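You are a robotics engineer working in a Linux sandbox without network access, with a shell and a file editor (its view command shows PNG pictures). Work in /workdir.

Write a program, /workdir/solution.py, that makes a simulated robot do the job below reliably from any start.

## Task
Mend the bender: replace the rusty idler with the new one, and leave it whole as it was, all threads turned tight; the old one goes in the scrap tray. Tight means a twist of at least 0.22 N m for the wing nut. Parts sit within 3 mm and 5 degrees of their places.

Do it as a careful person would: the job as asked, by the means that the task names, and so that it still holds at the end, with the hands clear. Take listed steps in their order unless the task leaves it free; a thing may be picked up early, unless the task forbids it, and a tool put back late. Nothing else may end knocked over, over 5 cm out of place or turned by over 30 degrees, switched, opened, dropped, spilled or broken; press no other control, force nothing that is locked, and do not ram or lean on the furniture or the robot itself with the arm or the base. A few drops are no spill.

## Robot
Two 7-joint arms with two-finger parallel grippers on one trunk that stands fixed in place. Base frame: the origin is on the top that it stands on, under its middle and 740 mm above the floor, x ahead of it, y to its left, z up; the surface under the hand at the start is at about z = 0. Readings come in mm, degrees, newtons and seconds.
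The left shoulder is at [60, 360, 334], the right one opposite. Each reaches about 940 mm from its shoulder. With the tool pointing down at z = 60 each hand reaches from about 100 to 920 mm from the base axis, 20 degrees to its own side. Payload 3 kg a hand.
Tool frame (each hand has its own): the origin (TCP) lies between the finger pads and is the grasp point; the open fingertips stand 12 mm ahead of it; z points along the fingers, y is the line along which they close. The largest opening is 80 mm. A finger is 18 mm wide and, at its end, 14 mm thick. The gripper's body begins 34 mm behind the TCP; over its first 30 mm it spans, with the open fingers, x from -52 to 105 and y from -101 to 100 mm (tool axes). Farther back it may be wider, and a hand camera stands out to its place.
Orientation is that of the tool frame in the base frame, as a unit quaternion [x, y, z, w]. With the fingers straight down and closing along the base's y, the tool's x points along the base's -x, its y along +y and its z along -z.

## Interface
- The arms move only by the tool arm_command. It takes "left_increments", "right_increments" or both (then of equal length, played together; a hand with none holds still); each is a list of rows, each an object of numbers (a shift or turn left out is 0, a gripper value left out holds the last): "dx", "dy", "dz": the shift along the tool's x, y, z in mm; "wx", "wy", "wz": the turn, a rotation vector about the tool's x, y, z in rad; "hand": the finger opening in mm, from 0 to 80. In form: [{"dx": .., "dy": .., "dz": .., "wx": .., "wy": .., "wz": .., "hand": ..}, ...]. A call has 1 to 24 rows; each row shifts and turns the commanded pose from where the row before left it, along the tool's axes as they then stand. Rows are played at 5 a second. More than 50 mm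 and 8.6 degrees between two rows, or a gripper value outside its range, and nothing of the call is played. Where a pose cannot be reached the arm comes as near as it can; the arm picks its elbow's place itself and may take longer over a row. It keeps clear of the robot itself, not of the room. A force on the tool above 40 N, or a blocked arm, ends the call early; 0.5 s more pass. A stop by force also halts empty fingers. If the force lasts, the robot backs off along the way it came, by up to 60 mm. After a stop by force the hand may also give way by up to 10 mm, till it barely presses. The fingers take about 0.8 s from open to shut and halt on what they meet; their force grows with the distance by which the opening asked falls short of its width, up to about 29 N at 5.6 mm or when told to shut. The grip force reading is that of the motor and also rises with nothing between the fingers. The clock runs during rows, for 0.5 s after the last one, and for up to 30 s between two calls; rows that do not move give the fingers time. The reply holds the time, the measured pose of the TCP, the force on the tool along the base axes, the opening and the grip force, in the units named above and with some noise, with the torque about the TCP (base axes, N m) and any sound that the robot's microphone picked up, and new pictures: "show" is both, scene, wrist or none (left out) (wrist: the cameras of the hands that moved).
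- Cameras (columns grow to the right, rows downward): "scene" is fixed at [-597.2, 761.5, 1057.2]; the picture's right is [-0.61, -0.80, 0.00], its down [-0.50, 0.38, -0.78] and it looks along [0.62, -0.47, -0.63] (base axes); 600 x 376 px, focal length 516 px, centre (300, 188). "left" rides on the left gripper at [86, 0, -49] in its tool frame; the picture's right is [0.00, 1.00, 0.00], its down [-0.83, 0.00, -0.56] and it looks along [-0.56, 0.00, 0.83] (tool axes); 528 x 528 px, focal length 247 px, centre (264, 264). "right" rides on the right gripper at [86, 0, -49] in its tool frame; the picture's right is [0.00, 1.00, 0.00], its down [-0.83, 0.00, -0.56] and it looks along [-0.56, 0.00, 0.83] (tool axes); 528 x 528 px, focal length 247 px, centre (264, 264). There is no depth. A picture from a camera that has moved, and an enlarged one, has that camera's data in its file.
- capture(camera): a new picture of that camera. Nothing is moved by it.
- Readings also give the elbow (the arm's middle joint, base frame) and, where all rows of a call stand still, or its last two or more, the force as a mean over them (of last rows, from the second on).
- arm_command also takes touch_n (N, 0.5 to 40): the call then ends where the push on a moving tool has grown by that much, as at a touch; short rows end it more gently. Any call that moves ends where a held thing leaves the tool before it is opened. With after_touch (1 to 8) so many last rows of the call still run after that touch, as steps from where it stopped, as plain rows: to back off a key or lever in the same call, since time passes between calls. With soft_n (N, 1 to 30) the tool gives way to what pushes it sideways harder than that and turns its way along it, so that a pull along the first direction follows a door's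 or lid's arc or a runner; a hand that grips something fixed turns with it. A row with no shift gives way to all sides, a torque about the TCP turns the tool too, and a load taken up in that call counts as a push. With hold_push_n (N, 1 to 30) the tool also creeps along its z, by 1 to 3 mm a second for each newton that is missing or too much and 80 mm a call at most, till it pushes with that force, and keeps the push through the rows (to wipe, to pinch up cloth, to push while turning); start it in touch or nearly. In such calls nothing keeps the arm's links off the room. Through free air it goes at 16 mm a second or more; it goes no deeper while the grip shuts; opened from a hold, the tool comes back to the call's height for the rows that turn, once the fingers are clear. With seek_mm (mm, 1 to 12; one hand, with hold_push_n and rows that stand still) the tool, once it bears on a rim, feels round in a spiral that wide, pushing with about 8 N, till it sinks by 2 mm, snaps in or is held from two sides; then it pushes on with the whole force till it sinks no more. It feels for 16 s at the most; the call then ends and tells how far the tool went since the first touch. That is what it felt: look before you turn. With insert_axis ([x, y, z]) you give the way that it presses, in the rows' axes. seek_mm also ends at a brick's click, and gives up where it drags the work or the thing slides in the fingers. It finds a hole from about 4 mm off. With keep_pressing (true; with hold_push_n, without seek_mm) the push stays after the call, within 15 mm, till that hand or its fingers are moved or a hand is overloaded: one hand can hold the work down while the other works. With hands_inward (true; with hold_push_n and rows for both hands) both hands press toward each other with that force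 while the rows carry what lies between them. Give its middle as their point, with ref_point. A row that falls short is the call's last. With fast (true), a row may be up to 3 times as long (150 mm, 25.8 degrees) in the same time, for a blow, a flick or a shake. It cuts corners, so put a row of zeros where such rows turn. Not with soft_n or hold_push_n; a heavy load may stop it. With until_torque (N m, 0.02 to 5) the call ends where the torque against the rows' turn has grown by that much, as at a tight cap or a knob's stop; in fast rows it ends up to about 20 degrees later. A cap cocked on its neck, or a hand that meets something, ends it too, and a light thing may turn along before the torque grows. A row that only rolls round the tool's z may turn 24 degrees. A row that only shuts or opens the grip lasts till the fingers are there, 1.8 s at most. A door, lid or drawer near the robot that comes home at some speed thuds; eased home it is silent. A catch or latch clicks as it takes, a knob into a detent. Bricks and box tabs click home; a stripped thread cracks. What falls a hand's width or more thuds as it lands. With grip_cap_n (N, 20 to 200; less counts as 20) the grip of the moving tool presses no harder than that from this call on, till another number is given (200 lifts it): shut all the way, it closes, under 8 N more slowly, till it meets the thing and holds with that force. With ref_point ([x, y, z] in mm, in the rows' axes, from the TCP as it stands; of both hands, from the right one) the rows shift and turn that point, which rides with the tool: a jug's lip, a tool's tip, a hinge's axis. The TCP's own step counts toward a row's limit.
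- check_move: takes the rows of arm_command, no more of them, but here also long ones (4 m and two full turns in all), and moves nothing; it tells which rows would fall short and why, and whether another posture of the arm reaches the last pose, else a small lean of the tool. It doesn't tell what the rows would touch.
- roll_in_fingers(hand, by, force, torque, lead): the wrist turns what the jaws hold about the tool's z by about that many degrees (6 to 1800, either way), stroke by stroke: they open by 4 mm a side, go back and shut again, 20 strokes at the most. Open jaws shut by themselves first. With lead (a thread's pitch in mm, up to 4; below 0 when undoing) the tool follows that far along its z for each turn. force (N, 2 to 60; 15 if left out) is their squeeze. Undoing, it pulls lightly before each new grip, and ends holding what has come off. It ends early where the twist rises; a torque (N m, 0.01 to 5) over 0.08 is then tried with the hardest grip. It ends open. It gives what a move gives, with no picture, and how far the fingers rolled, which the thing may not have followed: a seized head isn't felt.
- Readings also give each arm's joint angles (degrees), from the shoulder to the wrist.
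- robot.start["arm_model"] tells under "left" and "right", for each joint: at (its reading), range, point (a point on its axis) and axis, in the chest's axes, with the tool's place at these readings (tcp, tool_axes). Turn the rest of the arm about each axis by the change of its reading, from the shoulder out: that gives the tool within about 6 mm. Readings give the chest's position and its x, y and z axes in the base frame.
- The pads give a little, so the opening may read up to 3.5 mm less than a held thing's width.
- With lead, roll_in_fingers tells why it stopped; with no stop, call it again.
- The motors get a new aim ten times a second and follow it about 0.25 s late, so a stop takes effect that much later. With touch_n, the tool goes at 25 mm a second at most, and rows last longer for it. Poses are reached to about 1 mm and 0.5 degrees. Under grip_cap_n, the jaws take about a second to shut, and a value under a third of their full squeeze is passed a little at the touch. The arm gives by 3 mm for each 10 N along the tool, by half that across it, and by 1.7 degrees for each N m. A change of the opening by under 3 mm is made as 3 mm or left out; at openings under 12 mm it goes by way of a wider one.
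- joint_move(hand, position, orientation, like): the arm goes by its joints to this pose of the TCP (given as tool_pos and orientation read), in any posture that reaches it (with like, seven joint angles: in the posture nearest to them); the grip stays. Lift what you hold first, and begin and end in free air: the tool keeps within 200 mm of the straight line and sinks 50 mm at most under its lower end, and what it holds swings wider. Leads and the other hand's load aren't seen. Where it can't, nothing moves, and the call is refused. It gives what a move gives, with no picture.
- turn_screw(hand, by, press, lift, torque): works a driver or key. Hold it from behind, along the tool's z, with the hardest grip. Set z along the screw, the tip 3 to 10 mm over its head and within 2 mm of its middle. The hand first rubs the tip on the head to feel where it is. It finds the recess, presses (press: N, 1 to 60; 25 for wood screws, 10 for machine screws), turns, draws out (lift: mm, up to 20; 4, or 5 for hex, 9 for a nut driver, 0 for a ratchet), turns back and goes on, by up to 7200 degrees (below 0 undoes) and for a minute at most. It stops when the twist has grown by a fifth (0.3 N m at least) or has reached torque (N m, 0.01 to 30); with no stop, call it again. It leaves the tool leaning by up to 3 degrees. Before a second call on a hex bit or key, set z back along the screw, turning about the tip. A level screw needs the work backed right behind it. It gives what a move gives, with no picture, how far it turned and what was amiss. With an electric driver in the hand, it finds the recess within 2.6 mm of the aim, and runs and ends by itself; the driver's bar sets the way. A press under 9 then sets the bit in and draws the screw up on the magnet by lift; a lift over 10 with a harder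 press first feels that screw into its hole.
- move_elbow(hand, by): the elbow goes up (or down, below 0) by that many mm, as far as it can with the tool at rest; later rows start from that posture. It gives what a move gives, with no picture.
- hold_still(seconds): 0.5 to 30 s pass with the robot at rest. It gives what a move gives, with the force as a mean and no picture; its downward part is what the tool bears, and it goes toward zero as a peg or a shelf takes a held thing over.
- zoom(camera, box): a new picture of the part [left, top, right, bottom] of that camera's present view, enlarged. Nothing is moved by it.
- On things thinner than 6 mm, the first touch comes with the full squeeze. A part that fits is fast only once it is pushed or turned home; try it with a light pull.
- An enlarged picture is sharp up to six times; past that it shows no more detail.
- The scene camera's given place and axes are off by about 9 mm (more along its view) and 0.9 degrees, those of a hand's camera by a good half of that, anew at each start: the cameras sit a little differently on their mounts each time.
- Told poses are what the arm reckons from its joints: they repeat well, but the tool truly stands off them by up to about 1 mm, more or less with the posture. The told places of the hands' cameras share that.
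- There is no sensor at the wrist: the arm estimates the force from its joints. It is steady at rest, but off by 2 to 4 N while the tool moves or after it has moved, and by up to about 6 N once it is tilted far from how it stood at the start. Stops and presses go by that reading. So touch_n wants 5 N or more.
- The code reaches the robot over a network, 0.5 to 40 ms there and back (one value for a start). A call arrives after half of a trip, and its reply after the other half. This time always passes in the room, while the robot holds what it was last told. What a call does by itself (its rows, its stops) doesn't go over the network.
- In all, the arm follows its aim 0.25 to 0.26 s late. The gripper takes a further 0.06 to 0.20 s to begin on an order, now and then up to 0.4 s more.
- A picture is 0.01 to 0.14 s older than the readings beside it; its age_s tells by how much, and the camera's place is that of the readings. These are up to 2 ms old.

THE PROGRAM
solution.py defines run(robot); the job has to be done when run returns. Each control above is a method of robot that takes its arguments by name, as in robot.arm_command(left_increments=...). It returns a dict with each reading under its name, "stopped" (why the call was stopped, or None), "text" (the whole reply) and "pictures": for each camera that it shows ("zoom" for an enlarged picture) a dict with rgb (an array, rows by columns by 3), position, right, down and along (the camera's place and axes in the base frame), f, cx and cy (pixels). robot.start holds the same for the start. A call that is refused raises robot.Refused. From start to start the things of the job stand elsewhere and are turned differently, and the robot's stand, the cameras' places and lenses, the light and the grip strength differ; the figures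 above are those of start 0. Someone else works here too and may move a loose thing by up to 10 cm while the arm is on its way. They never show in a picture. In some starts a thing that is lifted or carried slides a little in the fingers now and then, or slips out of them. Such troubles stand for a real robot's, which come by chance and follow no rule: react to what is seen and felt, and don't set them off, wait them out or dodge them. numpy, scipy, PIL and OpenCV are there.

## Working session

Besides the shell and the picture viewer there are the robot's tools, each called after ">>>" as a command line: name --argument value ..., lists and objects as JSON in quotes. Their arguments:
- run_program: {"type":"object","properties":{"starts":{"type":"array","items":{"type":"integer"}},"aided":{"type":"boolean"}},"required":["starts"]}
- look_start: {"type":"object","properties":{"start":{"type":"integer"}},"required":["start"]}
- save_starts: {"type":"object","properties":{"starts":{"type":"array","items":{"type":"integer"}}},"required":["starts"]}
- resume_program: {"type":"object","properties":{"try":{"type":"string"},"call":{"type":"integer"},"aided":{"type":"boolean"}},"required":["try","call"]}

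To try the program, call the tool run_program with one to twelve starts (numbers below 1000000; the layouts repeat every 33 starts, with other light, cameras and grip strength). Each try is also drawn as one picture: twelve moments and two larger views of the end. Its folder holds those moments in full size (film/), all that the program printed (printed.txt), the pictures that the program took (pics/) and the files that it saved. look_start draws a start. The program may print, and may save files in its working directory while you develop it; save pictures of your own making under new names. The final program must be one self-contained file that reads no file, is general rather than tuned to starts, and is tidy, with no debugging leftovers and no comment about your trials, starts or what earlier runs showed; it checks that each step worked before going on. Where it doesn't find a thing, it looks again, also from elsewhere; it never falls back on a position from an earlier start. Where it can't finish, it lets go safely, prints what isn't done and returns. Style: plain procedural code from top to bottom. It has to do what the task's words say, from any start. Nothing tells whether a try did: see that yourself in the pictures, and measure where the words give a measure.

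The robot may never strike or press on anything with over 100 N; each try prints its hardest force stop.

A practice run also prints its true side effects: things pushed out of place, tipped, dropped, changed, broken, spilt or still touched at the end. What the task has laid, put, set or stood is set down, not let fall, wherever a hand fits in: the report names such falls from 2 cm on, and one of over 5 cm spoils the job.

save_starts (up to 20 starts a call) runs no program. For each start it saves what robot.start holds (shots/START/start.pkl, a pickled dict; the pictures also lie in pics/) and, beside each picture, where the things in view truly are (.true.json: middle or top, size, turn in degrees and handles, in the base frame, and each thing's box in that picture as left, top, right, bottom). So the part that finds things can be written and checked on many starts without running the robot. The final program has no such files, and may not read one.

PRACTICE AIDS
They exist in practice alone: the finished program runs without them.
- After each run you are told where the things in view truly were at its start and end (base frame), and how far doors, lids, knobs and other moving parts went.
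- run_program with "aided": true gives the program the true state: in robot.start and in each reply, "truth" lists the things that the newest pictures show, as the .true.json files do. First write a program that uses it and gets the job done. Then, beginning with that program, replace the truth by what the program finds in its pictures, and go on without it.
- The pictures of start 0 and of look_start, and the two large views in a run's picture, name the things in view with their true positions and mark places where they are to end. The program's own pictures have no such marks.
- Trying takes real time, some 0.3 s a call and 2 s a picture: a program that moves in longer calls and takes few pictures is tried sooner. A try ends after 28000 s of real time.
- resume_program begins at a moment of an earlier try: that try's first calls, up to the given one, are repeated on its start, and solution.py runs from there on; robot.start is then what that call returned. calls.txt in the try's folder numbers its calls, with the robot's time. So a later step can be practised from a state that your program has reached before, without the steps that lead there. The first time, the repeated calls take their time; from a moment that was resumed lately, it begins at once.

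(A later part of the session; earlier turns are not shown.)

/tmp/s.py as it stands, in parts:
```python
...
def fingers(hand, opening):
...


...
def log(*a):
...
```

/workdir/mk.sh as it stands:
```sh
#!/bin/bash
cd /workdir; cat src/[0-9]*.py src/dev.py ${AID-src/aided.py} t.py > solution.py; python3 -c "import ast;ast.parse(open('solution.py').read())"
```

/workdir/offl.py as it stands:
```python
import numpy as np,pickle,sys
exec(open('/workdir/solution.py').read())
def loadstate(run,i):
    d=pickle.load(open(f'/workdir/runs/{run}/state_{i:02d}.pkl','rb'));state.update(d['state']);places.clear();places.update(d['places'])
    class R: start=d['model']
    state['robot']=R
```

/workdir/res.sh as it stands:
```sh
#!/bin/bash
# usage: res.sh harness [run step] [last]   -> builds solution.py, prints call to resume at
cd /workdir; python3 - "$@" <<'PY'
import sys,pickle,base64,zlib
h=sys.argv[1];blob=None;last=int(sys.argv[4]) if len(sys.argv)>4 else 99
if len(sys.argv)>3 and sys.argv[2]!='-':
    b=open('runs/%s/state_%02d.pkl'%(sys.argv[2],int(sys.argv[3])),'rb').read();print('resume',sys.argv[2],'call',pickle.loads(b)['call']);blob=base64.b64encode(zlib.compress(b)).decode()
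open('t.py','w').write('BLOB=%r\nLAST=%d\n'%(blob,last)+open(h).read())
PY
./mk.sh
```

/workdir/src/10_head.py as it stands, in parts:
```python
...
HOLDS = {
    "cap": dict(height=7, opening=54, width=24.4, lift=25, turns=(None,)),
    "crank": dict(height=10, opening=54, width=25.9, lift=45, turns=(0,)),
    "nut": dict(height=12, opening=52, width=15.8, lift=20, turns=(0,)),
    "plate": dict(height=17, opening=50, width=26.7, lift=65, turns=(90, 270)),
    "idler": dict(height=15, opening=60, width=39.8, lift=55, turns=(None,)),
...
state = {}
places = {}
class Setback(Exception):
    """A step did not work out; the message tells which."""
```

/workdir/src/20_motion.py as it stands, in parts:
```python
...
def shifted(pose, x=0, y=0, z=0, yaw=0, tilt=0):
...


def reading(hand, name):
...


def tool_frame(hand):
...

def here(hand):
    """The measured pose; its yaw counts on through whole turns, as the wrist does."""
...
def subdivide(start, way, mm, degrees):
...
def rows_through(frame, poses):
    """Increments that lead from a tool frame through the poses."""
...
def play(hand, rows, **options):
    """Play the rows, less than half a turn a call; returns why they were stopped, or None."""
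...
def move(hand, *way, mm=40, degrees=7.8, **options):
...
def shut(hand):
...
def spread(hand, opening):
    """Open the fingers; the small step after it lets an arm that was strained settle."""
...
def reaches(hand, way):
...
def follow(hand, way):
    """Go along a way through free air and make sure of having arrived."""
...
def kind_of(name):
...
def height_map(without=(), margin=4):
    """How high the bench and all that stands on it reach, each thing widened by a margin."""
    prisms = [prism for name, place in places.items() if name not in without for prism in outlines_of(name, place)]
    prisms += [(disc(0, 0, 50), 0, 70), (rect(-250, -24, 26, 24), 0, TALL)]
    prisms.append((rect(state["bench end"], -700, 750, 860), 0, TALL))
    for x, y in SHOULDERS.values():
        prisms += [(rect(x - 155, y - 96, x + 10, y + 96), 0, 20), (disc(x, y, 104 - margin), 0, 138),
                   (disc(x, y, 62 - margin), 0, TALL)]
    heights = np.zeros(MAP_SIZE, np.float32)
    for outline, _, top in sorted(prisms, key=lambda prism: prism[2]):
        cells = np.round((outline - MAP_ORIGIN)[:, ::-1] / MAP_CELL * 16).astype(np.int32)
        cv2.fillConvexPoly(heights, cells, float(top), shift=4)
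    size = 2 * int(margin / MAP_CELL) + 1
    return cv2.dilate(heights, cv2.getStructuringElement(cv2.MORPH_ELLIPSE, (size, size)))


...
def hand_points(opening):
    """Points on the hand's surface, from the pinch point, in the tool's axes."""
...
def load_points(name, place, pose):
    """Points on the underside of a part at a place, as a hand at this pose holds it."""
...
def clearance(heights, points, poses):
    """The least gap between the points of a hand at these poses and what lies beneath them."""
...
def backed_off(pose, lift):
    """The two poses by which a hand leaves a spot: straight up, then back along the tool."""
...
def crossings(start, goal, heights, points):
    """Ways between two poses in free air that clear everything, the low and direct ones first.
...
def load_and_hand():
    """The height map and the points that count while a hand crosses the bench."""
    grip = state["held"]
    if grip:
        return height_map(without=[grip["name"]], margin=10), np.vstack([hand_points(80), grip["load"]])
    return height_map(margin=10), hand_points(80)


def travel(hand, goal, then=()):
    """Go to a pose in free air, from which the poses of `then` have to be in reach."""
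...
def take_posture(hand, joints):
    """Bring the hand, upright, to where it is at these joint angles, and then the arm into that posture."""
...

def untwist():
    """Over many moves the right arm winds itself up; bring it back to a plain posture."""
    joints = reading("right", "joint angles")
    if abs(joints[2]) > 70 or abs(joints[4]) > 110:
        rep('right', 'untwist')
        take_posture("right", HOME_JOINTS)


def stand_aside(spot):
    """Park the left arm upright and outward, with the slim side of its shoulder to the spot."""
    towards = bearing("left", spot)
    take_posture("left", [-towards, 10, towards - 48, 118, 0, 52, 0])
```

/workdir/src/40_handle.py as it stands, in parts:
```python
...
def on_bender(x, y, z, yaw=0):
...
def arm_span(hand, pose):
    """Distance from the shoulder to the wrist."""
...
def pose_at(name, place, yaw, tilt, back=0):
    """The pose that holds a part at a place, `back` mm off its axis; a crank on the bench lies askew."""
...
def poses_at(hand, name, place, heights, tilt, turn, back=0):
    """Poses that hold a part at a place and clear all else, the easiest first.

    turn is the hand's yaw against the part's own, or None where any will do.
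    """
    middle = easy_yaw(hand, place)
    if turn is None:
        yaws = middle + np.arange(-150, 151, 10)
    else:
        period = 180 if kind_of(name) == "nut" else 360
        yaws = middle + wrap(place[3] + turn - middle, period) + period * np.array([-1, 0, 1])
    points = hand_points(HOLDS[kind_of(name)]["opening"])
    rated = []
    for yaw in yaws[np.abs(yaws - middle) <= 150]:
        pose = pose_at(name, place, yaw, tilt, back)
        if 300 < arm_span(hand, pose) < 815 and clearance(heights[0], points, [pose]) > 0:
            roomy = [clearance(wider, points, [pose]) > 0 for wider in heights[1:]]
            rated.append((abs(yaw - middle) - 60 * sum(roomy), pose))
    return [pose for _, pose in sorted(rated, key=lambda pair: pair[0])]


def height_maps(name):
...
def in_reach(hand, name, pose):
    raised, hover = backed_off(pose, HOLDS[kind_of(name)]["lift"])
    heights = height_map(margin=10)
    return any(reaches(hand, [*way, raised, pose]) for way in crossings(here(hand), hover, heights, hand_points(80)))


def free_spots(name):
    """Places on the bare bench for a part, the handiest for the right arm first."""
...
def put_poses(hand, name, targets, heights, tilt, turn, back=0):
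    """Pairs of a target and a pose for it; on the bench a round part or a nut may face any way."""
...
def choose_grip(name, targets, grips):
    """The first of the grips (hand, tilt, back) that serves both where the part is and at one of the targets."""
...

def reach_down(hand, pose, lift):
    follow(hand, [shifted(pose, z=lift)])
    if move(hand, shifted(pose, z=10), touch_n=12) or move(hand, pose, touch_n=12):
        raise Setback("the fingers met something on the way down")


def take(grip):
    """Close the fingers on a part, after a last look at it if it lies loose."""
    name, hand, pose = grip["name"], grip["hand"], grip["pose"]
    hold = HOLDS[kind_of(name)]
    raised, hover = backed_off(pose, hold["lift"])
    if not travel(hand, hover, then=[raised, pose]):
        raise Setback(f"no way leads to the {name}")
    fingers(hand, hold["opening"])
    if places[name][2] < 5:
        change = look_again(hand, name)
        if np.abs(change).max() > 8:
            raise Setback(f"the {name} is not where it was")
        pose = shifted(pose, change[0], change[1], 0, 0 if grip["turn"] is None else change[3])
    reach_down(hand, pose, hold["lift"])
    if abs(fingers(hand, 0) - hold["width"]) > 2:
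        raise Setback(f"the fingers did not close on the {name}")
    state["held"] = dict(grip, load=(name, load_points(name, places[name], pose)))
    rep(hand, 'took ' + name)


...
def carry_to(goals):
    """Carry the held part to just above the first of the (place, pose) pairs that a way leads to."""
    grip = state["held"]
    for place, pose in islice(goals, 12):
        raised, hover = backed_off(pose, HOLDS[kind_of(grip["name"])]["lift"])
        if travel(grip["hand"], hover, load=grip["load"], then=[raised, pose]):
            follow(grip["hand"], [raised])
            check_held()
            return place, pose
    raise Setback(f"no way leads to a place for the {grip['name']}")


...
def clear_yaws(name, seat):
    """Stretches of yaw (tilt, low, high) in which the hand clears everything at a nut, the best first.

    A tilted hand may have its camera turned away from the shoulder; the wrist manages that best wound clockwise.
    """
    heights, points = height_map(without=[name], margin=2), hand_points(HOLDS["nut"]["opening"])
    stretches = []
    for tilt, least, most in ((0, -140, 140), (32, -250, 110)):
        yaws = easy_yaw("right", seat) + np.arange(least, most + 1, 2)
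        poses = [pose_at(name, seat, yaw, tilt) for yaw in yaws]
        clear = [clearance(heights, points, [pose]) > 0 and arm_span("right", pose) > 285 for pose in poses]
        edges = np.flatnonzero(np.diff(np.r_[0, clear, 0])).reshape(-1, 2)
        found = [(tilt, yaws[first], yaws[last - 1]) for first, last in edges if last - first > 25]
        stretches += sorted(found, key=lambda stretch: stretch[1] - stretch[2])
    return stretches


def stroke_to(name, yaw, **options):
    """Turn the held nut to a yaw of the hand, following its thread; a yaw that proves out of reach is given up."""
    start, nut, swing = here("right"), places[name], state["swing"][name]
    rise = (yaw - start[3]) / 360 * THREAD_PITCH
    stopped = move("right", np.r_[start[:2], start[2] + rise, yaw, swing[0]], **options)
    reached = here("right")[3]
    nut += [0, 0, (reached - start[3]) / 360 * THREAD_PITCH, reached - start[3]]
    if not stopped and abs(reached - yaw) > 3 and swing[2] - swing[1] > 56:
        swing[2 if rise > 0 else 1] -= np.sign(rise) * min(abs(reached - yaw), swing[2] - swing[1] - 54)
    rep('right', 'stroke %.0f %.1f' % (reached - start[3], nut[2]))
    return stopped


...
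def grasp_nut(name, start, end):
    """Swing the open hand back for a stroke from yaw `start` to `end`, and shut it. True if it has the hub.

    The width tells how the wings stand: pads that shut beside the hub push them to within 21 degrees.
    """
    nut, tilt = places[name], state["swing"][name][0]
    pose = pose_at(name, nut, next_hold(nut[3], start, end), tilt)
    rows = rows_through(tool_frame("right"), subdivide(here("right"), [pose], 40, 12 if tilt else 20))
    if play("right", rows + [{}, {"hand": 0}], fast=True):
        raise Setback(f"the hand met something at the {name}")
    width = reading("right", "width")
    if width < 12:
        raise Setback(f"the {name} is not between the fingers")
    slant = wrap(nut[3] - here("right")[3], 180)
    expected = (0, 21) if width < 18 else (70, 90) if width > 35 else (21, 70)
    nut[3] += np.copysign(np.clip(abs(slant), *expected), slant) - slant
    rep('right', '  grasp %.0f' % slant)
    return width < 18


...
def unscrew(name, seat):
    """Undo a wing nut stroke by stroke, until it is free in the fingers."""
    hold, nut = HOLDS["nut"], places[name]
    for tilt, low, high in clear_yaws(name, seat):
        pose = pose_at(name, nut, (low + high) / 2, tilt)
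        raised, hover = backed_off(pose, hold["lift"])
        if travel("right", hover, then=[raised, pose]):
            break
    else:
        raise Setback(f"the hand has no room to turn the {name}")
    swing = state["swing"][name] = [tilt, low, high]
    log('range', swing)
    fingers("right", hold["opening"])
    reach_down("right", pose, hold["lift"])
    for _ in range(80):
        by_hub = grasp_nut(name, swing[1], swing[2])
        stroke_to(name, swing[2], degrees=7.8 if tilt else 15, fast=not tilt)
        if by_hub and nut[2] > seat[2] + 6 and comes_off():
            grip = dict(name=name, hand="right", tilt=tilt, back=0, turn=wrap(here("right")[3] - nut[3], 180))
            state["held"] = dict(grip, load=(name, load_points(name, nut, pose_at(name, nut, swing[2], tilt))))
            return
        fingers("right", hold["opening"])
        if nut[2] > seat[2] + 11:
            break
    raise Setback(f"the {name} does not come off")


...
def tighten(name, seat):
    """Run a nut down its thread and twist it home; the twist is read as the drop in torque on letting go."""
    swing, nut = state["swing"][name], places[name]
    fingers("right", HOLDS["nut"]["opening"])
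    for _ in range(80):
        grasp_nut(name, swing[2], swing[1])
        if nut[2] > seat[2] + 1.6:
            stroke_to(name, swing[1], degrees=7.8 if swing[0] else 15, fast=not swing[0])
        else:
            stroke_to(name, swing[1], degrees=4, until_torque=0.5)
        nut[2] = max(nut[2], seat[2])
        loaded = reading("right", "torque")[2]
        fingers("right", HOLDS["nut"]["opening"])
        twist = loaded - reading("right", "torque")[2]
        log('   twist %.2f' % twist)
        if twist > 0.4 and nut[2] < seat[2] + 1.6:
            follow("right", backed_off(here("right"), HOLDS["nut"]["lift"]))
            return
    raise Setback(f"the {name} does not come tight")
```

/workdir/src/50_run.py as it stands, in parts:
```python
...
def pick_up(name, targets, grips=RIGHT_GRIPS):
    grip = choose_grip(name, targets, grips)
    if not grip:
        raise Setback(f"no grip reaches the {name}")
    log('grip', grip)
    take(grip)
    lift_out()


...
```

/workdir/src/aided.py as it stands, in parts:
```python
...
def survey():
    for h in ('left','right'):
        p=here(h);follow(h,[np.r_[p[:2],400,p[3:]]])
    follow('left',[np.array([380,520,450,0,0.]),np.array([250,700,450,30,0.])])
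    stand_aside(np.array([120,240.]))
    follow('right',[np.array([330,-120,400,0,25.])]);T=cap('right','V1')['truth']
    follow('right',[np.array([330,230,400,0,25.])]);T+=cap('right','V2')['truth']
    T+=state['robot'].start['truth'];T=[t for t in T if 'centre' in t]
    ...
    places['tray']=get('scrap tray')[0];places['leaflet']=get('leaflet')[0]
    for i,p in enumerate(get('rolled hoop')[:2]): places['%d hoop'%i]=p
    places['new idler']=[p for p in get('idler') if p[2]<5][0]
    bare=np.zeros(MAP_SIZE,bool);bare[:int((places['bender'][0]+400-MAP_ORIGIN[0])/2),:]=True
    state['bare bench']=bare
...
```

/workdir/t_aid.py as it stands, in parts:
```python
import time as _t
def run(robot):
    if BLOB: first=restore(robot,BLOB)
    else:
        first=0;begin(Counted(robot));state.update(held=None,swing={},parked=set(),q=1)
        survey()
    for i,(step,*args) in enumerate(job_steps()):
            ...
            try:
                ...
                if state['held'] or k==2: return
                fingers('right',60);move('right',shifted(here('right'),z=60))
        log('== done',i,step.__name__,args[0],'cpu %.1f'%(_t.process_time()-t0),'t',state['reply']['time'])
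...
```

```bash
cd /workdir && python3 - <<'E'
import re
def rep(a,b):
    global s
    assert a in s,a
    s=s.replace(a,b)
s=open('src/20_motion.py').read()
rep('''    take_posture("left", [-towards, 10, towards - 48, 118, 0, 52, 0])''','''    take_posture("left", [-towards, 10 if towards < -44 else -10, towards - 46, 112, 0, 66, 0])''')
open('src/20_motion.py','w').write(s)
s=open('src/40_handle.py').read()
rep('''    raised, hover = backed_off(pose, HOLDS[kind_of(name)]["lift"])
    heights = height_map(margin=10)
    return any(reaches(hand, [*way, raised, pose]) for way in crossings(here(hand), hover, heights, hand_points(80)))''','''    raised, hover = backed_off(pose, HOLDS[kind_of(name)]["lift"])
    return any(reaches(hand, [*way, raised, pose]) for way in crossings(here(hand), hover, *load_and_hand()))''')
rep('''        if 300 < arm_span(hand, pose) < 815 and clearance(heights[0], points, [pose]) > 0:
''','''        failed = any(np.all(np.abs(pose - other) < [20, 20, 20, 25, 5]) for other in state["failed poses"])
        if not failed and 300 < arm_span(hand, pose) < 815 and clearance(heights[0], points, [pose]) > 0:
''')
rep('''    if not travel(hand, hover, then=[raised, pose]):
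        raise Setback(f"no way leads to the {name}")
    fingers(hand, hold["opening"])''','''    if not approach(hand, pose, hold["lift"]):
        raise Setback(f"no way leads to the {name}")
    spread(hand, hold["opening"])''')
rep('''    hold = HOLDS[kind_of(name)]
    raised, hover = backed_off(pose, hold["lift"])
    if not approach''','''    hold = HOLDS[kind_of(name)]
    if not approach''')
rep('''def reach_down(hand, pose, lift):
    follow(hand, [shifted(pose, z=lift)])
''','''def approach(hand, pose, lift):
    """Go to the spot from which a pose is reached; a pose that gives trouble on the way is not tried again."""
    raised, hover = backed_off(pose, lift)
    state["failed poses"].append(pose)
    arrived = travel(hand, hover, then=[raised, pose])
    state["failed poses"].pop()
    return arrived


def reach_down(hand, pose, lift):
    state["failed poses"].append(pose)
    follow(hand, [shifted(pose, z=lift)])
''')
rep('''        raise Setback("the fingers met something on the way down")
''','''        raise Setback("the fingers met something on the way down")
    follow(hand, [pose])
    state["failed poses"].pop()
''')
rep('''abs(fingers(hand, 0) - hold["width"])''','''abs(shut(hand) - hold["width"])''')
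rep('''load=(name, load_points(name, places[name], pose)))''','''load=load_points(name, places[name], pose))''')
rep('''        raised, hover = backed_off(pose, HOLDS[kind_of(grip["name"])]["lift"])
        if travel(grip["hand"], hover, load=grip["load"], then=[raised, pose]):
            follow(grip["hand"], [raised])
''','''        lift = HOLDS[kind_of(grip["name"])]["lift"]
        if approach(grip["hand"], pose, lift):
            follow(grip["hand"], [shifted(pose, z=lift)])
''')
rep('''    grip = state["held"]
    for place, pose in islice(goals, 12):''','''    grip = state["held"]
    untwist()
    for place, pose in islice(goals, 12):''')
rep('''    fingers(hand, hold["opening"])
    follow(hand, backed_off(here(hand), hold["lift"]))''','''    play(hand, [{"hand": hold["opening"]}])
    follow(hand, backed_off(here(hand), hold["lift"]))''')
rep('''((0, -140, 140), (32, -250, 110))''','''((0, -140, 140), (32, -250, 110))''')
rep('''        found = [(tilt, yaws[first], yaws[last - 1]) for first, last in edges if last - first > 25]
''','''        spans = [yaws[first:last] for first, last in edges if last - first > 25]
        found = [(tilt, max(span[0], span.mean() - 84), min(span[-1], span.mean() + 84)) for span in spans]
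''')
rep('''    if not stopped and abs(reached - yaw) > 3 and swing[2] - swing[1] > 56:
        swing[2 if rise > 0 else 1] -= np.sign(rise) * min(abs(reached - yaw), swing[2] - swing[1] - 54)
''','''    if not stopped:
        narrow_swing(name, yaw)
''')
rep('''def stroke_to(name, yaw, **options):
    """Turn the held nut to a yaw of the hand, following its thread; a yaw that proves out of reach is given up."""''','''def narrow_swing(name, yaw):
    """Give up an end of the hand's swing at a nut if the hand has just fallen short of it."""
    swing, short = state["swing"][name], yaw - here("right")[3]
    if abs(short) > 3:
        swing[2 if short > 0 else 1] -= np.sign(short) * min(abs(short) + 2, swing[2] - swing[1] - 46)


def stroke_to(name, yaw, **options):
    """Turn the held nut to a yaw of the hand, following its thread."""''')
rep('''    rows = rows_through(tool_frame("right"), subdivide(here("right"), [pose], 40, 12 if tilt else 20))
    if play("right", rows + [{}, {"hand": 0}], fast=True):
        raise Setback(f"the hand met something at the {name}")
    width = reading("right", "width")
''','''    if move("right", pose, degrees=12 if tilt else 20, fast=True):
        raise Setback(f"the hand met something at the {name}")
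    narrow_swing(name, pose[3])
    pose[3] = here("right")[3]
    if np.abs(here("right") - pose).max() > 1:
        move("right", pose)
    width = shut("right")
''')
rep('''        pose = pose_at(name, nut, (low + high) / 2, tilt)
        raised, hover = backed_off(pose, hold["lift"])
        if travel("right", hover, then=[raised, pose]):''','''        pose = pose_at(name, nut, (low + high) / 2, tilt)
        if approach("right", pose, hold["lift"]):''')
rep('''    hold, nut = HOLDS["nut"], places[name]
''','''    hold, nut = HOLDS["nut"], places[name]
    untwist()
''')
rep('''load=(name, load_points(name, nut, pose_at(name, nut, swing[2], tilt))))''','''load=load_points(name, nut, pose_at(name, nut, here("right")[3], tilt)))''')
s=s.replace('fingers("right", hold["opening"])','spread("right", hold["opening"])').replace('fingers("right", HOLDS["nut"]["opening"])','spread("right", HOLDS["nut"]["opening"])')
assert 'fingers(' not in s
open('src/40_handle.py','w').write(s)
s=open('src/50_run.py').read()
rep('''    grip = choose_grip(name, targets, grips)
''','''    untwist()
    grip = choose_grip(name, targets, grips)
''')
open('src/50_run.py','w').write(s)
s=open('src/aided.py').read()
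rep('''    follow('left',[np.array([380,520,450,0,0.]),np.array([250,700,450,30,0.])])
''','''    state['bench end']=750
''')
rep('''    for i,p in enumerate(get('rolled hoop')[:2]): places['%d hoop'%i]=p
''','''    for i,d in enumerate(((320,-300),(340,-460))): places['%d hoop'%i]=on_bender(*d,0)
    state['bench end']=places['bender'][0]+460
''')
open('src/aided.py','w').write(s)
s=open('t_aid.py').read()
rep("fingers('right',60)","spread('right',60)")
rep("q=1)","q=1);state['failed poses']=[]")
open('t_aid.py','w').write(s)
E
./res.sh t_aid.py -; cat > /tmp/a.py <<'E'
exec(open('/workdir/offl.py').read())
loadstate('030_start0',3);state['bench end']=580;state['failed poses']=[]
import time
sp=free_spots('far nut');print(len(sp),sp[:5])
H=height_maps('far nut')
for t,p in islice(put_poses('right','far nut',sp,H,32,0),6):
    t0=time.time();hov=backed_off(p,20)[1];h=height_map(['far nut'],10);st=np.array([157.4,223,159.7,-29,32])
    print(t,p,[np.array(w)[1:-2,:3].round().tolist() for w in crossings(st,hov,h,hand_points(80))],time.time()-t0)
E
python3 /tmp/a.py
```

```text
162 [array([300., 180.,   0.,   0.]), array([300., 195.,   0.,   0.]), array([285., 165.,   0.,   0.]), array([285., 180.,   0.,   0.]), array([300., 165.,   0.,   0.])]
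[300. 180.   0. 181.] [300. 180.  12. 181.  32.] [[[209.0, 201.0, 190.0], [209.0, 201.0, 190.0]], [[209.0, 201.0, 190.0], [209.0, 201.0, 190.0]], [[250.0, 120.0, 190.0], [250.0, 120.0, 190.0]], [[250.0, 120.0, 190.0], [250.0, 120.0, 190.0]], [[340.0, -60.0, 190.0], [340.0, -60.0, 190.0]], [[340.0, -60.0, 190.0], [340.0, -60.0, 190.0]]] 0.03424334526062012
[300. 180.   0. 191.] [300. 180.  12. 191.  32.] [[[209.0, 198.0, 190.0], [209.0, 198.0, 190.0]], [[209.0, 198.0, 190.0], [209.0, 198.0, 190.0]], [[250.0, 120.0, 190.0], [250.0, 120.0, 190.0]], [[250.0, 120.0, 190.0], [250.0, 120.0, 190.0]], [[340.0, -60.0, 190.0], [340.0, -60.0, 190.0]], [[340.0, -60.0, 190.0], [340.0, -60.0, 190.0]]] 0.03432798385620117
[300.  195.    0.  181.6] [300.  195.   12.  181.6  32. ] [[[209.0, 208.0, 190.0], [209.0, 208.0, 190.0]], [[209.0, 208.0, 190.0], [209.0, 208.0, 190.0]], [[250.0, 120.0, 190.0], [250.0, 120.0, 190.0]], [[250.0, 120.0, 190.0], [250.0, 120.0, 190.0]], [[340.0, -60.0, 190.0], [340.0, -60.0, 190.0]], [[340.0, -60.0, 190.0], [340.0, -60.0, 190.0]]] 0.033609867095947266
[300.  195.    0.  191.6] [300.  195.   12.  191.6  32. ] [[[209.0, 205.0, 190.0], [209.0, 205.0, 190.0]], [[209.0, 205.0, 190.0], [209.0, 205.0, 190.0]], [[250.0, 120.0, 190.0], [250.0, 120.0, 190.0]], [[250.0, 120.0, 190.0], [250.0, 120.0, 190.0]], [[340.0, -60.0, 190.0], [340.0, -60.0, 190.0]], [[340.0, -60.0, 190.0], [340.0, -60.0, 190.0]]] 0.03600287437438965
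[285.  165.    0.  141.8] [285.  165.   12.  141.8  32. ] [[[206.0, 206.0, 190.0], [206.0, 206.0, 190.0]], [[206.0, 206.0, 190.0], [206.0, 206.0, 190.0]], [[250.0, 120.0, 190.0], [250.0, 120.0, 190.0]], [[250.0, 120.0, 190.0], [250.0, 120.0, 190.0]], [[340.0, -60.0, 190.0], [340.0, -60.0, 190.0]], [[340.0, -60.0, 190.0], [340.0, -60.0, 190.0]]] 0.028708934783935547
[285.  165.    0.  161.8] [285.  165.   12.  161.8  32. ] [[[202.0, 200.0, 190.0], [202.0, 200.0, 190.0]], [[202.0, 200.0, 190.0], [202.0, 200.0, 190.0]], [[250.0, 120.0, 190.0], [250.0, 120.0, 190.0]], [[250.0, 120.0, 190.0], [250.0, 120.0, 190.0]], [[340.0, -60.0, 190.0], [340.0, -60.0, 190.0]], [[340.0, -60.0, 190.0], [340.0, -60.0, 190.0]]] 0.030206918716430664
```

```bash
cd /workdir && python3 - <<'E'
s=open('src/40_handle.py').read()
a='''        if not failed and 300 < arm_span(hand, pose) < 815 and clearance(heights[0], points, [pose]) > 0:
'''
b='''        way_out = [pose, *backed_off(pose, HOLDS[kind_of(name)]["lift"])]
        if not failed and 300 < arm_span(hand, pose) < 815 and clearance(heights[0], points, way_out) > 0:
'''
assert a in s
open('src/40_handle.py','w').write(s.replace(a,b))
E
./res.sh t_aid.py -
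cat > sumlog.sh <<'E'
#!/bin/bash
# usage: sumlog.sh run-prefix [pattern]
for d in /workdir/runs/$1*; do echo "#### $d"; grep -E "${2:-==|SETB|range|STOP|posture|untwist|set |slide|wiggle|seek|look|nut on|Trace}" $d/log.txt | sed 's/np.float64//g; s/  */ /g' | cut -c1-${W:-170}; tail -3 $d/printed.txt | cut -c1-200; done
E
chmod +x sumlog.sh
```

```text
(no output)
```

>>> run_program --starts '[0,2,17,1]' --aided true

```text
start 0: the program crashed; ended at 763 s after 564 calls; force stops 1, the hardest at 111 N; side effects: rr yoke is still touched; picture: runs/033_start0/film.png
truly, at the start (base frame, mm): idler middle [106.0, 192.0, 31.0], turned -90.0 degrees; idler middle [232.0, 94.0, 15.0], turned -100.0 degrees; top plate middle [122.0, 150.0, 57.0], turned -90.0 degrees; crank middle [175.0, 150.0, 100.0], turned 0.0 degrees; wing nut middle [120.0, 242.0, 65.0], turned -90.0 degrees; wing nut middle [120.0, 58.0, 65.0], turned -90.0 degrees; shaft cap middle [137.0, 150.0, 102.0], turned -90.0 degrees; rusty idler middle [106.0, 108.0, 31.0], turned -90.0 degrees; scrap tray top [160.0, -170.0, 4.0], turned -90.0 degrees; rolled hoop middle [460.0, -310.0, 10.0], turned -90.0 degrees; rolled hoop middle [440.0, -150.0, 10.0], turned -90.0 degrees; leaflet middle [429.0, 367.0, 133.0], turned -84.0 degrees; scrap tray middle [160.0, -170.0, 15.0], turned -90.0 degrees
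truly, at the end (base frame, mm): idler middle [106.0, 192.0, 31.0], turned -90.0 degrees; idler middle [106.0, 108.0, 31.0], turned -134.0 degrees; drive roller middle [136.0, 150.0, 59.0], turned -90.0 degrees; top plate middle [337.0, -66.0, 361.0], turned -90.0 degrees; crank middle [315.0, -134.0, 30.0], turned -45.0 degrees; wing nut middle [420.0, -29.0, 12.0], turned -104.0 degrees; rusty idler middle [159.0, -170.0, 19.0], turned 48.0 degrees; scrap tray top [160.0, -170.0, 4.0], turned -90.0 degrees; rolled hoop middle [440.0, -150.0, 10.0], turned -90.0 degrees; scrap tray middle [160.0, -170.0, 15.0], turned -90.0 degrees
Traceback (most recent call last):
  File "solution.py", line 917, in run
    step(*args);break
    ~~~~^^^^^^^
  File "solution.py", line 793, in fit
    slide_on(seat)
    ~~~~~~~~^^^^^^
  File "solution.py", line 562, in slide_on
    _, pose = carry_to(goals_for([seat]))
              ~~~~~~~~^^^^^^^^^^^^^^^^^^^
  File "solution.py", line 515, in carry_to
    untwist()
    ~~~~~~~^^
  File "solution.py", line 318, in untwist
    take_posture("right", HOME_JOINTS)
    ~~~~~~~~~~~~^^^^^^^^^^^^^^^^^^^^^^
  File "solution.py", line 307, in take_posture
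    state["reply"] = state["robot"].joint_move(hand=hand, position=tcp.tolist(), like=[float(j) for j in joints],
                     ~~~~~~~~~~~~~~~~~~~~~~~~~^^^^^^^^^^^^^^^^^^^^^^^^^^^^^^^^^^^^^^^^^^^^^^^^^^^^^^^^^^^^^^^^^^^
  File "solution.py", line 844, in g
    s.n+=1;return f(**kw)
                  ~^^^^^^
Refused: it found no way there; nothing moved

start 2: the program crashed; ended at 464 s after 322 calls; force stops 0; side effects: none; picture: runs/033_start2/film.png
truly, at the start (base frame, mm): idler middle [156.0, 142.0, 31.0], turned -90.0 degrees; idler middle [218.0, 300.0, 15.0], turned -11.0 degrees; top plate middle [172.0, 100.0, 57.0], turned -90.0 degrees; crank middle [225.0, 100.0, 100.0], turned 0.0 degrees; wing nut middle [170.0, 192.0, 65.0], turned -90.0 degrees; wing nut middle [170.0, 8.0, 65.0], turned -90.0 degrees; shaft cap middle [187.0, 100.0, 102.0], turned -90.0 degrees; rusty idler middle [156.0, 58.0, 31.0], turned -90.0 degrees; scrap tray top [210.0, -220.0, 4.0], turned -90.0 degrees; leaflet middle [389.0, 169.0, 133.0], turned -90.0 degrees; rolled hoop middle [490.0, -200.0, 10.0], turned -90.0 degrees
truly, at the end (base frame, mm): idler middle [156.0, 142.0, 31.0], turned -90.0 degrees; idler middle [218.0, 300.0, 15.0], turned -11.0 degrees; drive roller middle [186.0, 100.0, 59.0], turned -90.0 degrees; top plate middle [346.0, -181.0, 10.0], turned -90.0 degrees; crank middle [405.0, -316.0, 30.0], turned 45.0 degrees; wing nut middle [391.0, -450.0, 12.0], turned -136.0 degrees; wing nut middle [180.0, -60.0, 12.0], turned -72.0 degrees; shaft cap middle [254.0, -60.0, 10.0], turned 163.0 degrees; rusty idler middle [210.0, -220.0, 19.0], turned 66.0 degrees; scrap tray top [210.0, -220.0, 4.0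], turned -90.0 degrees; scrap tray middle [210.0, -220.0, 15.0], turned -90.0 degrees; rolled hoop middle [490.0, -200.0, 10.0], turned -90.0 degrees; rolled hoop middle [510.0, -360.0, 10.0], turned -90.0 degrees; leaflet middle [389.0, 169.0, 133.0], turned -90.0 degrees
Traceback (most recent call last):
  File "solution.py", line 917, in run
    step(*args);break
    ~~~~^^^^^^^
  File "solution.py", line 790, in fit
    pick_up_idler(name, [seat])
    ~~~~~~~~~~~~~^^^^^^^^^^^^^^
  File "solution.py", line 772, in pick_up_idler
    stand_aside(places[name])
    ~~~~~~~~~~~^^^^^^^^^^^^^^
  File "solution.py", line 324, in stand_aside
    take_posture("left", [-towards, 10 if towards < -44 else -10, towards - 46, 112, 0, 66, 0])
    ~~~~~~~~~~~~^^^^^^^^^^^^^^^^^^^^^^^^^^^^^^^^^^^^^^^^^^^^^^^^^^^^^^^^^^^^^^^^^^^^^^^^^^^^^^^
  File "solution.py", line 305, in take_posture
    if not travel(hand, np.r_[tcp + PINCH * axes[:, 2], yaw, 0]):
           ~~~~~~^^^^^^^^^^^^^^^^^^^^^^^^^^^^^^^^^^^^^^^^^^^^^^^
  File "solution.py", line 285, in travel
    follow(hand, way)
    ~~~~~~^^^^^^^^^^^
  File "solution.py", line 169, in follow
    stopped = move(hand, *way)
  File "solution.py", line 142, in move
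    return play(hand, rows_through(tool_frame(hand), subdivide(here(hand), way, mm, degrees)), **options)
  File "solution.py", line 134, in play
    state["reply"] = state["robot"].arm_command(**{f"{hand}_increments": rows[first:first + count]}, **options)
                     ~~~~~~~~~~~~~~~~~~~~~~~~~~^^^^^^^^^^^^^^^^^^^^^^^^^^^^^^^^^^^^^^^^^^^^^^^^^^^^^^^^^^^^^^^^
  File "solution.py", line 844, in g
    s.n+=1;return f(**kw)
                  ~^^^^^^
Refused: row 1 steps farther than a row can; nothing moved

start 17: the program crashed; ended at 521 s after 357 calls; force stops 1, the hardest at 52 N; side effects: none; picture: runs/033_start17/film.png
truly, at the start (base frame, mm): idler middle [156.0, 42.0, 31.0], turned -90.0 degrees; idler middle [102.0, 223.0, 15.0], turned -9.0 degrees; top plate middle [172.0, 0.0, 57.0], turned -90.0 degrees; crank middle [225.0, 0.0, 100.0], turned 0.0 degrees; shaft cap middle [187.0, 0.0, 102.0], turned -90.0 degrees; rusty idler middle [156.0, -42.0, 31.0], turned -90.0 degrees; scrap tray top [210.0, -320.0, 4.0], turned -90.0 degrees; leaflet middle [458.0, 242.0, 133.0], turned -105.0 degrees; rolled hoop middle [490.0, -300.0, 10.0], turned -90.0 degrees; rolled hoop middle [510.0, -460.0, 10.0], turned -90.0 degrees
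truly, at the end (base frame, mm): idler middle [156.0, 42.0, 31.0], turned -90.0 degrees; idler middle [102.0, 223.0, 15.0], turned -9.0 degrees; drive roller middle [186.0, 0.0, 59.0], turned -90.0 degrees; top plate middle [330.0, -135.0, 10.0], turned -90.0 degrees; wing nut middle [375.0, -285.0, 12.0], turned -124.0 degrees; rusty idler middle [224.0, -320.0, 19.0], turned -163.0 degrees; scrap tray top [210.0, -320.0, 4.0], turned -90.0 degrees; scrap tray middle [210.0, -320.0, 15.0], turned -90.0 degrees; rolled hoop middle [490.0, -300.0, 10.0], turned -90.0 degrees; rolled hoop middle [510.0, -460.0, 10.0], turned -90.0 degrees
scrap rusty idler the rusty idler slipped out of the fingers
Traceback (most recent call last):
  File "solution.py", line 917, in run
    step(*args);break
    ~~~~^^^^^^^
  File "solution.py", line 790, in fit
    pick_up_idler(name, [seat])
    ~~~~~~~~~~~~~^^^^^^^^^^^^^^
  File "solution.py", line 772, in pick_up_idler
    stand_aside(places[name])
    ~~~~~~~~~~~^^^^^^^^^^^^^^
  File "solution.py", line 324, in stand_aside
    take_posture("left", [-towards, 10 if towards < -44 else -10, towards - 46, 112, 0, 66, 0])
    ~~~~~~~~~~~~^^^^^^^^^^^^^^^^^^^^^^^^^^^^^^^^^^^^^^^^^^^^^^^^^^^^^^^^^^^^^^^^^^^^^^^^^^^^^^^
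  File "solution.py", line 305, in take_posture
    if not travel(hand, np.r_[tcp + PINCH * axes[:, 2], yaw, 0]):
           ~~~~~~^^^^^^^^^^^^^^^^^^^^^^^^^^^^^^^^^^^^^^^^^^^^^^^
  File "solution.py", line 285, in travel
    follow(hand, way)
    ~~~~~~^^^^^^^^^^^
  File "solution.py", line 169, in follow
    stopped = move(hand, *way)
  File "solution.py", line 142, in move
    return play(hand, rows_through(tool_frame(hand), subdivide(here(hand), way, mm, degrees)), **options)
  File "solution.py", line 134, in play
    state["reply"] = state["robot"].arm_command(**{f"{hand}_increments": rows[first:first + count]}, **options)
                     ~~~~~~~~~~~~~~~~~~~~~~~~~~^^^^^^^^^^^^^^^^^^^^^^^^^^^^^^^^^^^^^^^^^^^^^^^^^^^^^^^^^^^^^^^^
  File "solution.py", line 844, in g
    s.n+=1;return f(**kw)
                  ~^^^^^^
Refused: row 1 steps farther than a row can; nothing moved

start 1: the program crashed; ended at 312 s after 238 calls; force stops 0; side effects: rr nut1 is still touched; picture: runs/033_start1/film.png
truly, at the start (base frame, mm): idler middle [106.0, 192.0, 31.0], turned -90.0 degrees; idler middle [177.0, 328.0, 15.0], turned -70.0 degrees; top plate middle [122.0, 150.0, 57.0], turned -90.0 degrees; crank middle [175.0, 150.0, 100.0], turned 0.0 degrees; wing nut middle [120.0, 242.0, 65.0], turned -90.0 degrees; wing nut middle [120.0, 58.0, 65.0], turned -90.0 degrees; shaft cap middle [137.0, 150.0, 102.0], turned -90.0 degrees; rusty idler middle [106.0, 108.0, 31.0], turned -90.0 degrees; rolled hoop middle [460.0, -310.0, 10.0], turned -90.0 degrees; leaflet middle [441.0, 410.0, 133.0], turned -87.0 degrees; rolled hoop middle [440.0, -150.0, 10.0], turned -90.0 degrees; scrap tray middle [160.0, -170.0, 15.0], turned -90.0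 degrees
truly, at the end (base frame, mm): idler middle [106.0, 192.0, 31.0], turned -90.0 degrees; idler middle [177.0, 328.0, 15.0], turned -70.0 degrees; drive roller middle [136.0, 150.0, 59.0], turned -90.0 degrees; top plate middle [122.0, 150.0, 57.0], turned -90.0 degrees; crank middle [403.0, 59.0, 30.0], turned 0.0 degrees; wing nut middle [120.0, 242.0, 65.0], turned -90.0 degrees; wing nut middle [353.0, -66.0, 367.0], turned -101.0 degrees; shaft cap middle [225.0, 60.0, 10.0], turned -74.0 degrees; rusty idler middle [106.0, 108.0, 31.0], turned -90.0 degrees; scrap tray top [160.0, -170.0, 4.0], turned -90.0 degrees; rolled hoop middle [440.0, -150.0, 10.0], turned -90.0 degrees; scrap tray middle [160.0, -170.0, 15.0], turned -90.0 degrees
Traceback (most recent call last):
  File "solution.py", line 917, in run
    step(*args);break
    ~~~~^^^^^^^
  File "solution.py", line 763, in park_nut
    set_down(free_spots(name))
    ~~~~~~~~^^^^^^^^^^^^^^^^^^
  File "solution.py", line 542, in set_down
    place, pose = carry_to(goals_for(targets))
                  ~~~~~~~~^^^^^^^^^^^^^^^^^^^^
  File "solution.py", line 515, in carry_to
    untwist()
    ~~~~~~~^^
  File "solution.py", line 318, in untwist
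    take_posture("right", HOME_JOINTS)
    ~~~~~~~~~~~~^^^^^^^^^^^^^^^^^^^^^^
  File "solution.py", line 307, in take_posture
    state["reply"] = state["robot"].joint_move(hand=hand, position=tcp.tolist(), like=[float(j) for j in joints],
                     ~~~~~~~~~~~~~~~~~~~~~~~~~^^^^^^^^^^^^^^^^^^^^^^^^^^^^^^^^^^^^^^^^^^^^^^^^^^^^^^^^^^^^^^^^^^^
  File "solution.py", line 844, in g
    s.n+=1;return f(**kw)
                  ~^^^^^^
Refused: it found no way there; nothing moved
```

```bash
cd /workdir; python3 - <<'E'
s=open('t_aid.py').read()
s=s.replace('def run(robot):','''def run(robot):
    try: run0(robot)
    except Exception as e:
        import traceback;log(traceback.format_exc());print('CRASH',repr(e)[:100])
def run0(robot):''')
open('t_aid.py','w').write(s)
E
sed -i 's/; tail -3 $d\/printed.txt | cut -c1-200//' sumlog.sh; W=200 ./sumlog.sh 033
```

```text
#### /workdir/runs/033_start0
posture 8 [456.1 757.9 403.8 46. -5.1] F 0.8 -1.9 -0.8 Tz 0.05 w 80.0 [59, 12, -106, 112, 2, 66, -2] 
set cap gap 0.2 42 [360.7 60.5 7.2 89.7 0.2] F 0.7 -3.2 5.3 Tz -0.1 w 24.8 [26, 35, 24, 129, -37, 23, -9] 
== done 0 park cap cpu 0.2 t 44.4
set crank gap -1.2 68 [ 285. -104.8 10.3 -44.8 6.9] F -1.1 -1.2 5.1 Tz -0.09 w 25.9 [27, 19, 22, 162, 24, 0, 68] 
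== done 1 park crank cpu 0.3 t 71.3
range [0, (166.8315213759545), (240.8315213759545)]
set near nut gap 0.6 313 [420.2 -29.3 12.6 87.4 0.3] F -0.7 -1.8 5.4 Tz 0.05 w 15.8 [34, 28, 7, 137, -13, 16, -35] 
== done 2 park_nut near nut cpu 0.7 t 315.6
range [32, (-96.69174584228699), (-28.69174584228699)]
set far nut gap 0.8 638 [299.7 180.5 12.8 181.1 31.9] F -0.9 -2.5 7.1 Tz 0.11 w 15.9 [54, 40, 17, 115, -78, 40, -47] 
== done 3 park_nut far nut cpu 0.9 t 640.8
set plate gap 0.1 667 [240.6 -14.7 17.1 179.9 -0.1] F -0.7 -3.1 1.7 Tz 0.03 w 26.7 [42, 20, 13, 153, -33, 8, -93] 
== done 4 park plate cpu 0.3 t 670.4
set rusty idler gap -0.2 703 [ 159.8 -169.8 18.8 47.4 20. ] F -1.0 -3.8 5.8 Tz -0.13 w 39.8 [-54, -17, 129, 169, 51, 29, -24] 
== done 5 scrap rusty idler cpu 0.4 t 707.7
look new idler [ 232. 94. 0. -100.] [ 232. 94. 0. -100.] tilt 0 [0. 0. 0. 0.]
untwist 724 [232.2 93.5 108.7 134.4 0.1] F -1.1 -0.7 -2.8 Tz -0.06 w 39.8 [-56, -20, 129, 139, 31, 32, -87] 
posture 729 [499.1 -25.2 355.1 103.1 -0.2] F -4.3 -3.7 1.2 Tz -0.1 w 39.8 [-50, 22, 95, 114, -24, 70, -49] STOP (right hand): the force on the tool passed its limit at 111 N (the readi 
slide new idler gap -0.1 740 [105.6 108.3 30.9 99.7 -0.2] F 0.3 -2.5 5.7 Tz 0.12 w 39.8 [38, 32, 39, 138, -50, 25, 20] 
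== done 6 fit new idler cpu 0.3 t 743.4
look plate [240.6 -14.7 0. 90. ] [241. -15. 0. 90.] tilt 0 [ 0.4 -0.3 0. 0. ]
untwist 759 [240.8 -15.4 112.1 180.2 -0.2] F -0.1 -1.3 -6.6 Tz 0.01 w 26.7 [-32, 22, 85, 155, -46, 31, -86] 
#### /workdir/runs/033_start1
posture 8 [456.1 758.2 403.9 46.3 -5.2] F -0.4 1.9 -0.1 Tz -0.09 w 79.9 [59, 12, -106, 112, 2, 66, -2] 
set cap gap -0.1 41 [224.9 60. 6.9 143.9 -0. ] F -0.6 -0.7 4.6 Tz 0.13 w 24.7 [33, 30, 27, 140, -49, 18, -40] 
== done 0 park cap cpu 0.2 t 43.6
set crank gap -0.1 69 [360.6 60.6 11.4 -0.1 6.8] F 0.1 0.1 3.2 Tz -0.12 w 25.9 [31, 33, 20, 128, -14, 26, 61] 
== done 1 park crank cpu 0.3 t 71.8
range [0, (166.8315213759545), (240.8315213759545)]
untwist 306 [120. 58. 173. 241. -0.1] F -0.7 1.1 1.0 Tz -0.15 w 15.6 [-24, 23, 102, 150, -35, 41, -134] 
#### /workdir/runs/033_start17
posture 9 [456.5 758.3 404. 46.3 -5.2] F 0.6 -1.1 3.8 Tz 0.0 w 79.9 [59, 12, -106, 112, 3, 66, -2] 
set cap gap -0.3 47 [ 405.3 -194.9 6.7 30.6 -0.1] F -3.8 -1.5 3.4 Tz 0.0 w 24.8 [20, 21, 2, 155, -13, 4, 5] 
== done 0 park cap cpu 0.3 t 49.4
set crank gap -0.8 72 [419.8 -74.5 10.7 -45.1 6.7] F -3.1 0.7 2.3 Tz -0.04 w 25.8 [16, 27, 18, 142, -7, 14, 84] 
== done 1 park crank cpu 0.4 t 76.0
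range [0, (28.68441142412918), (196.68441142412917)]
stroke 101 53.4 92 [170.7 -91.8 64.7 171.7 -0.1] F -1.5 -2.1 6.8 Tz 0.02 w 15.6 [-10, -3, 86, 174, 26, 7, -122] STOP in row 9 (right hand): the force on the tool passed its limit at 52 N (t 
set near nut gap 2.8 239 [284.5 14.6 14.8 34.2 0.3] F -2.7 -0.3 4.1 Tz 0.05 w 15.6 [-53, -46, 124, 140, 76, 38, -26] 
== done 2 park_nut near nut cpu 0.5 t 241.2
untwist 241 [284. 15. 108.2 34.2 -0. ] F -1.5 1.1 -3.4 Tz 0.02 w 51.7 [-37, -37, 103, 145, 59, 43, -16] 
posture 246 [353.6 -66. 366.6 90.1 0. ] F 0.5 -1.4 -2.3 Tz -0.05 w 51.7 [44, -25, 1, 138, 0, 67, -45] 
range [0, (37.322223885161094), (205.3222238851611)]
set far nut gap 1.9 382 [ 375.2 -285.3 13.9 58.3 0. ] F -1.9 1.2 1.1 Tz -0.04 w 15.3 [5, 17, -1, 164, -34, -1, -19] 
== done 3 park_nut far nut cpu 0.5 t 384.9
set plate gap -0.3 413 [ 344.8 -135. 16.7 90. 0.2] F -1.7 0.7 -5.2 Tz 0.1 w 26.9 [13, 19, 15, 156, -46, 7, -18] 
== done 4 park plate cpu 0.3 t 417.2
set rusty idler gap 0.1 443 [ 405.1 -389.9 15.1 40.2 -0. ] F -3.8 -0.2 1.8 Tz -0.06 w 39.8 [-97, -54, 114, 154, 93, 48, -104] 
untwist 445 [ 404.8 -390.1 108.8 40.2 -0. ] F -3.4 0.5 -3.1 Tz 0.03 w 59.8 [-80, -50, 91, 159, 74, 53, -94] 
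posture 452 [353.7 -66.6 367. 90.2 0. ] F -1.5 0.6 -1.3 Tz -0.03 w 59.8 [44, -25, 1, 138, 0, 67, -45] 
look rusty idler [ 405.1 -389.9 0. 0. ] [ 405. -390. 0. -147.] tilt 0 [-0.1 -0.1 0. 0. ]
SETBACK the rusty idler slipped out of the fingers
 466 [ 404. -390.8 57.5 40.1 32. ] F 1.2 0.2 -2.1 Tz -0.24 w 0.0 [15, 14, -12, 147, -22, 47, -18] STOP in row 5 (right hand): the held thing left the tool; the commanded pose 
look rusty idler [ 404. -390.8 0. 0. ] [ 405. -385. 0. -130.] tilt 0 [1. 5.8 0. 0. ]
set rusty idler gap 0.6 490 [ 405.4 -389.4 15.6 39.9 0.1] F -2.5 0.5 0.9 Tz 0.2 w 39.8 [7, 18, -4, 161, 31, 2, -68] 
look rusty idler [ 405.4 -389.4 0. 0. ] [ 405. -389. 0. -131.] tilt 0 [-0.4 0.4 0. 0. ]
set rusty idler gap -0.0 518 [ 224.7 -319.8 19. 8.7 32.2] F -1.8 -3.2 1.7 Tz -0.02 w 39.4 [74, 17, -49, 170, 36, 37, -22] 
== done 5 scrap rusty idler cpu 1.5 t 521.2
#### /workdir/runs/033_start2
posture 8 [457. 757.6 403.9 46.4 -5.2] F 0.4 -1.4 -0.2 Tz -0.15 w 79.9 [60, 12, -106, 112, 2, 66, -1] 
set cap gap 0.3 43 [254.7 -59.9 7.3 11.8 -0.1] F -0.3 0.0 1.9 Tz 0.11 w 24.8 [48, 20, 2, 158, -30, 2, 68] 
== done 0 park cap cpu 0.2 t 44.9
set crank gap -0.7 68 [ 375.7 -344.4 10.8 45.1 6.5] F 0.0 0.0 2.6 Tz 0.11 w 25.9 [15, 16, -12, 164, -11, 5, -30] 
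== done 1 park crank cpu 0.3 t 71.8
range [0, (34.35790864432022), (202.35790864432022)]
set near nut gap 0.4 208 [180. -60.2 12.4 113.1 -0.2] F 0.3 -1.6 2.8 Tz 0.35 w 15.5 [63, 17, -2, 165, -28, -2, -24] 
== done 2 park_nut near nut cpu 0.5 t 210.2
range [0, (59.72999489199961), (185.7299948919996)]
set far nut gap 0.4 387 [ 390.3 -449.8 12.4 29.8 0. ] F 1.4 -0.7 3.4 Tz 0.21 w 15.5 [-22, 18, 0, 162, -25, 0, -26] 
== done 3 park_nut far nut cpu 0.6 t 389.6
untwist 407 [186.1 100.5 159.9 90.2 -0.1] F 0.7 -0.4 -7.9 Tz -0.04 w 26.6 [-23, -29, 100, 139, 43, 45, -46] 
posture 412 [353.7 -66.6 367.3 89.9 -0.1] F 1.0 0.1 -6.3 Tz -0.08 w 26.6 [44, -25, 1, 138, 0, 67, -45] 
set plate gap 0.1 421 [ 360.2 -180.5 17.1 90. -0.4] F 0.9 -0.7 0.1 Tz 0.11 w 26.6 [33, 17, 0, 162, 11, 1, -67] 
== done 4 park plate cpu 0.3 t 424.0
set rusty idler gap -0.2 460 [ 210.5 -219.3 18.8 48. 20.1] F -0.1 0.4 3.1 Tz 0.23 w 40.0 [-57, -24, 122, 170, 56, 31, -41] 
== done 5 scrap rusty idler cpu 0.3 t 463.5
```

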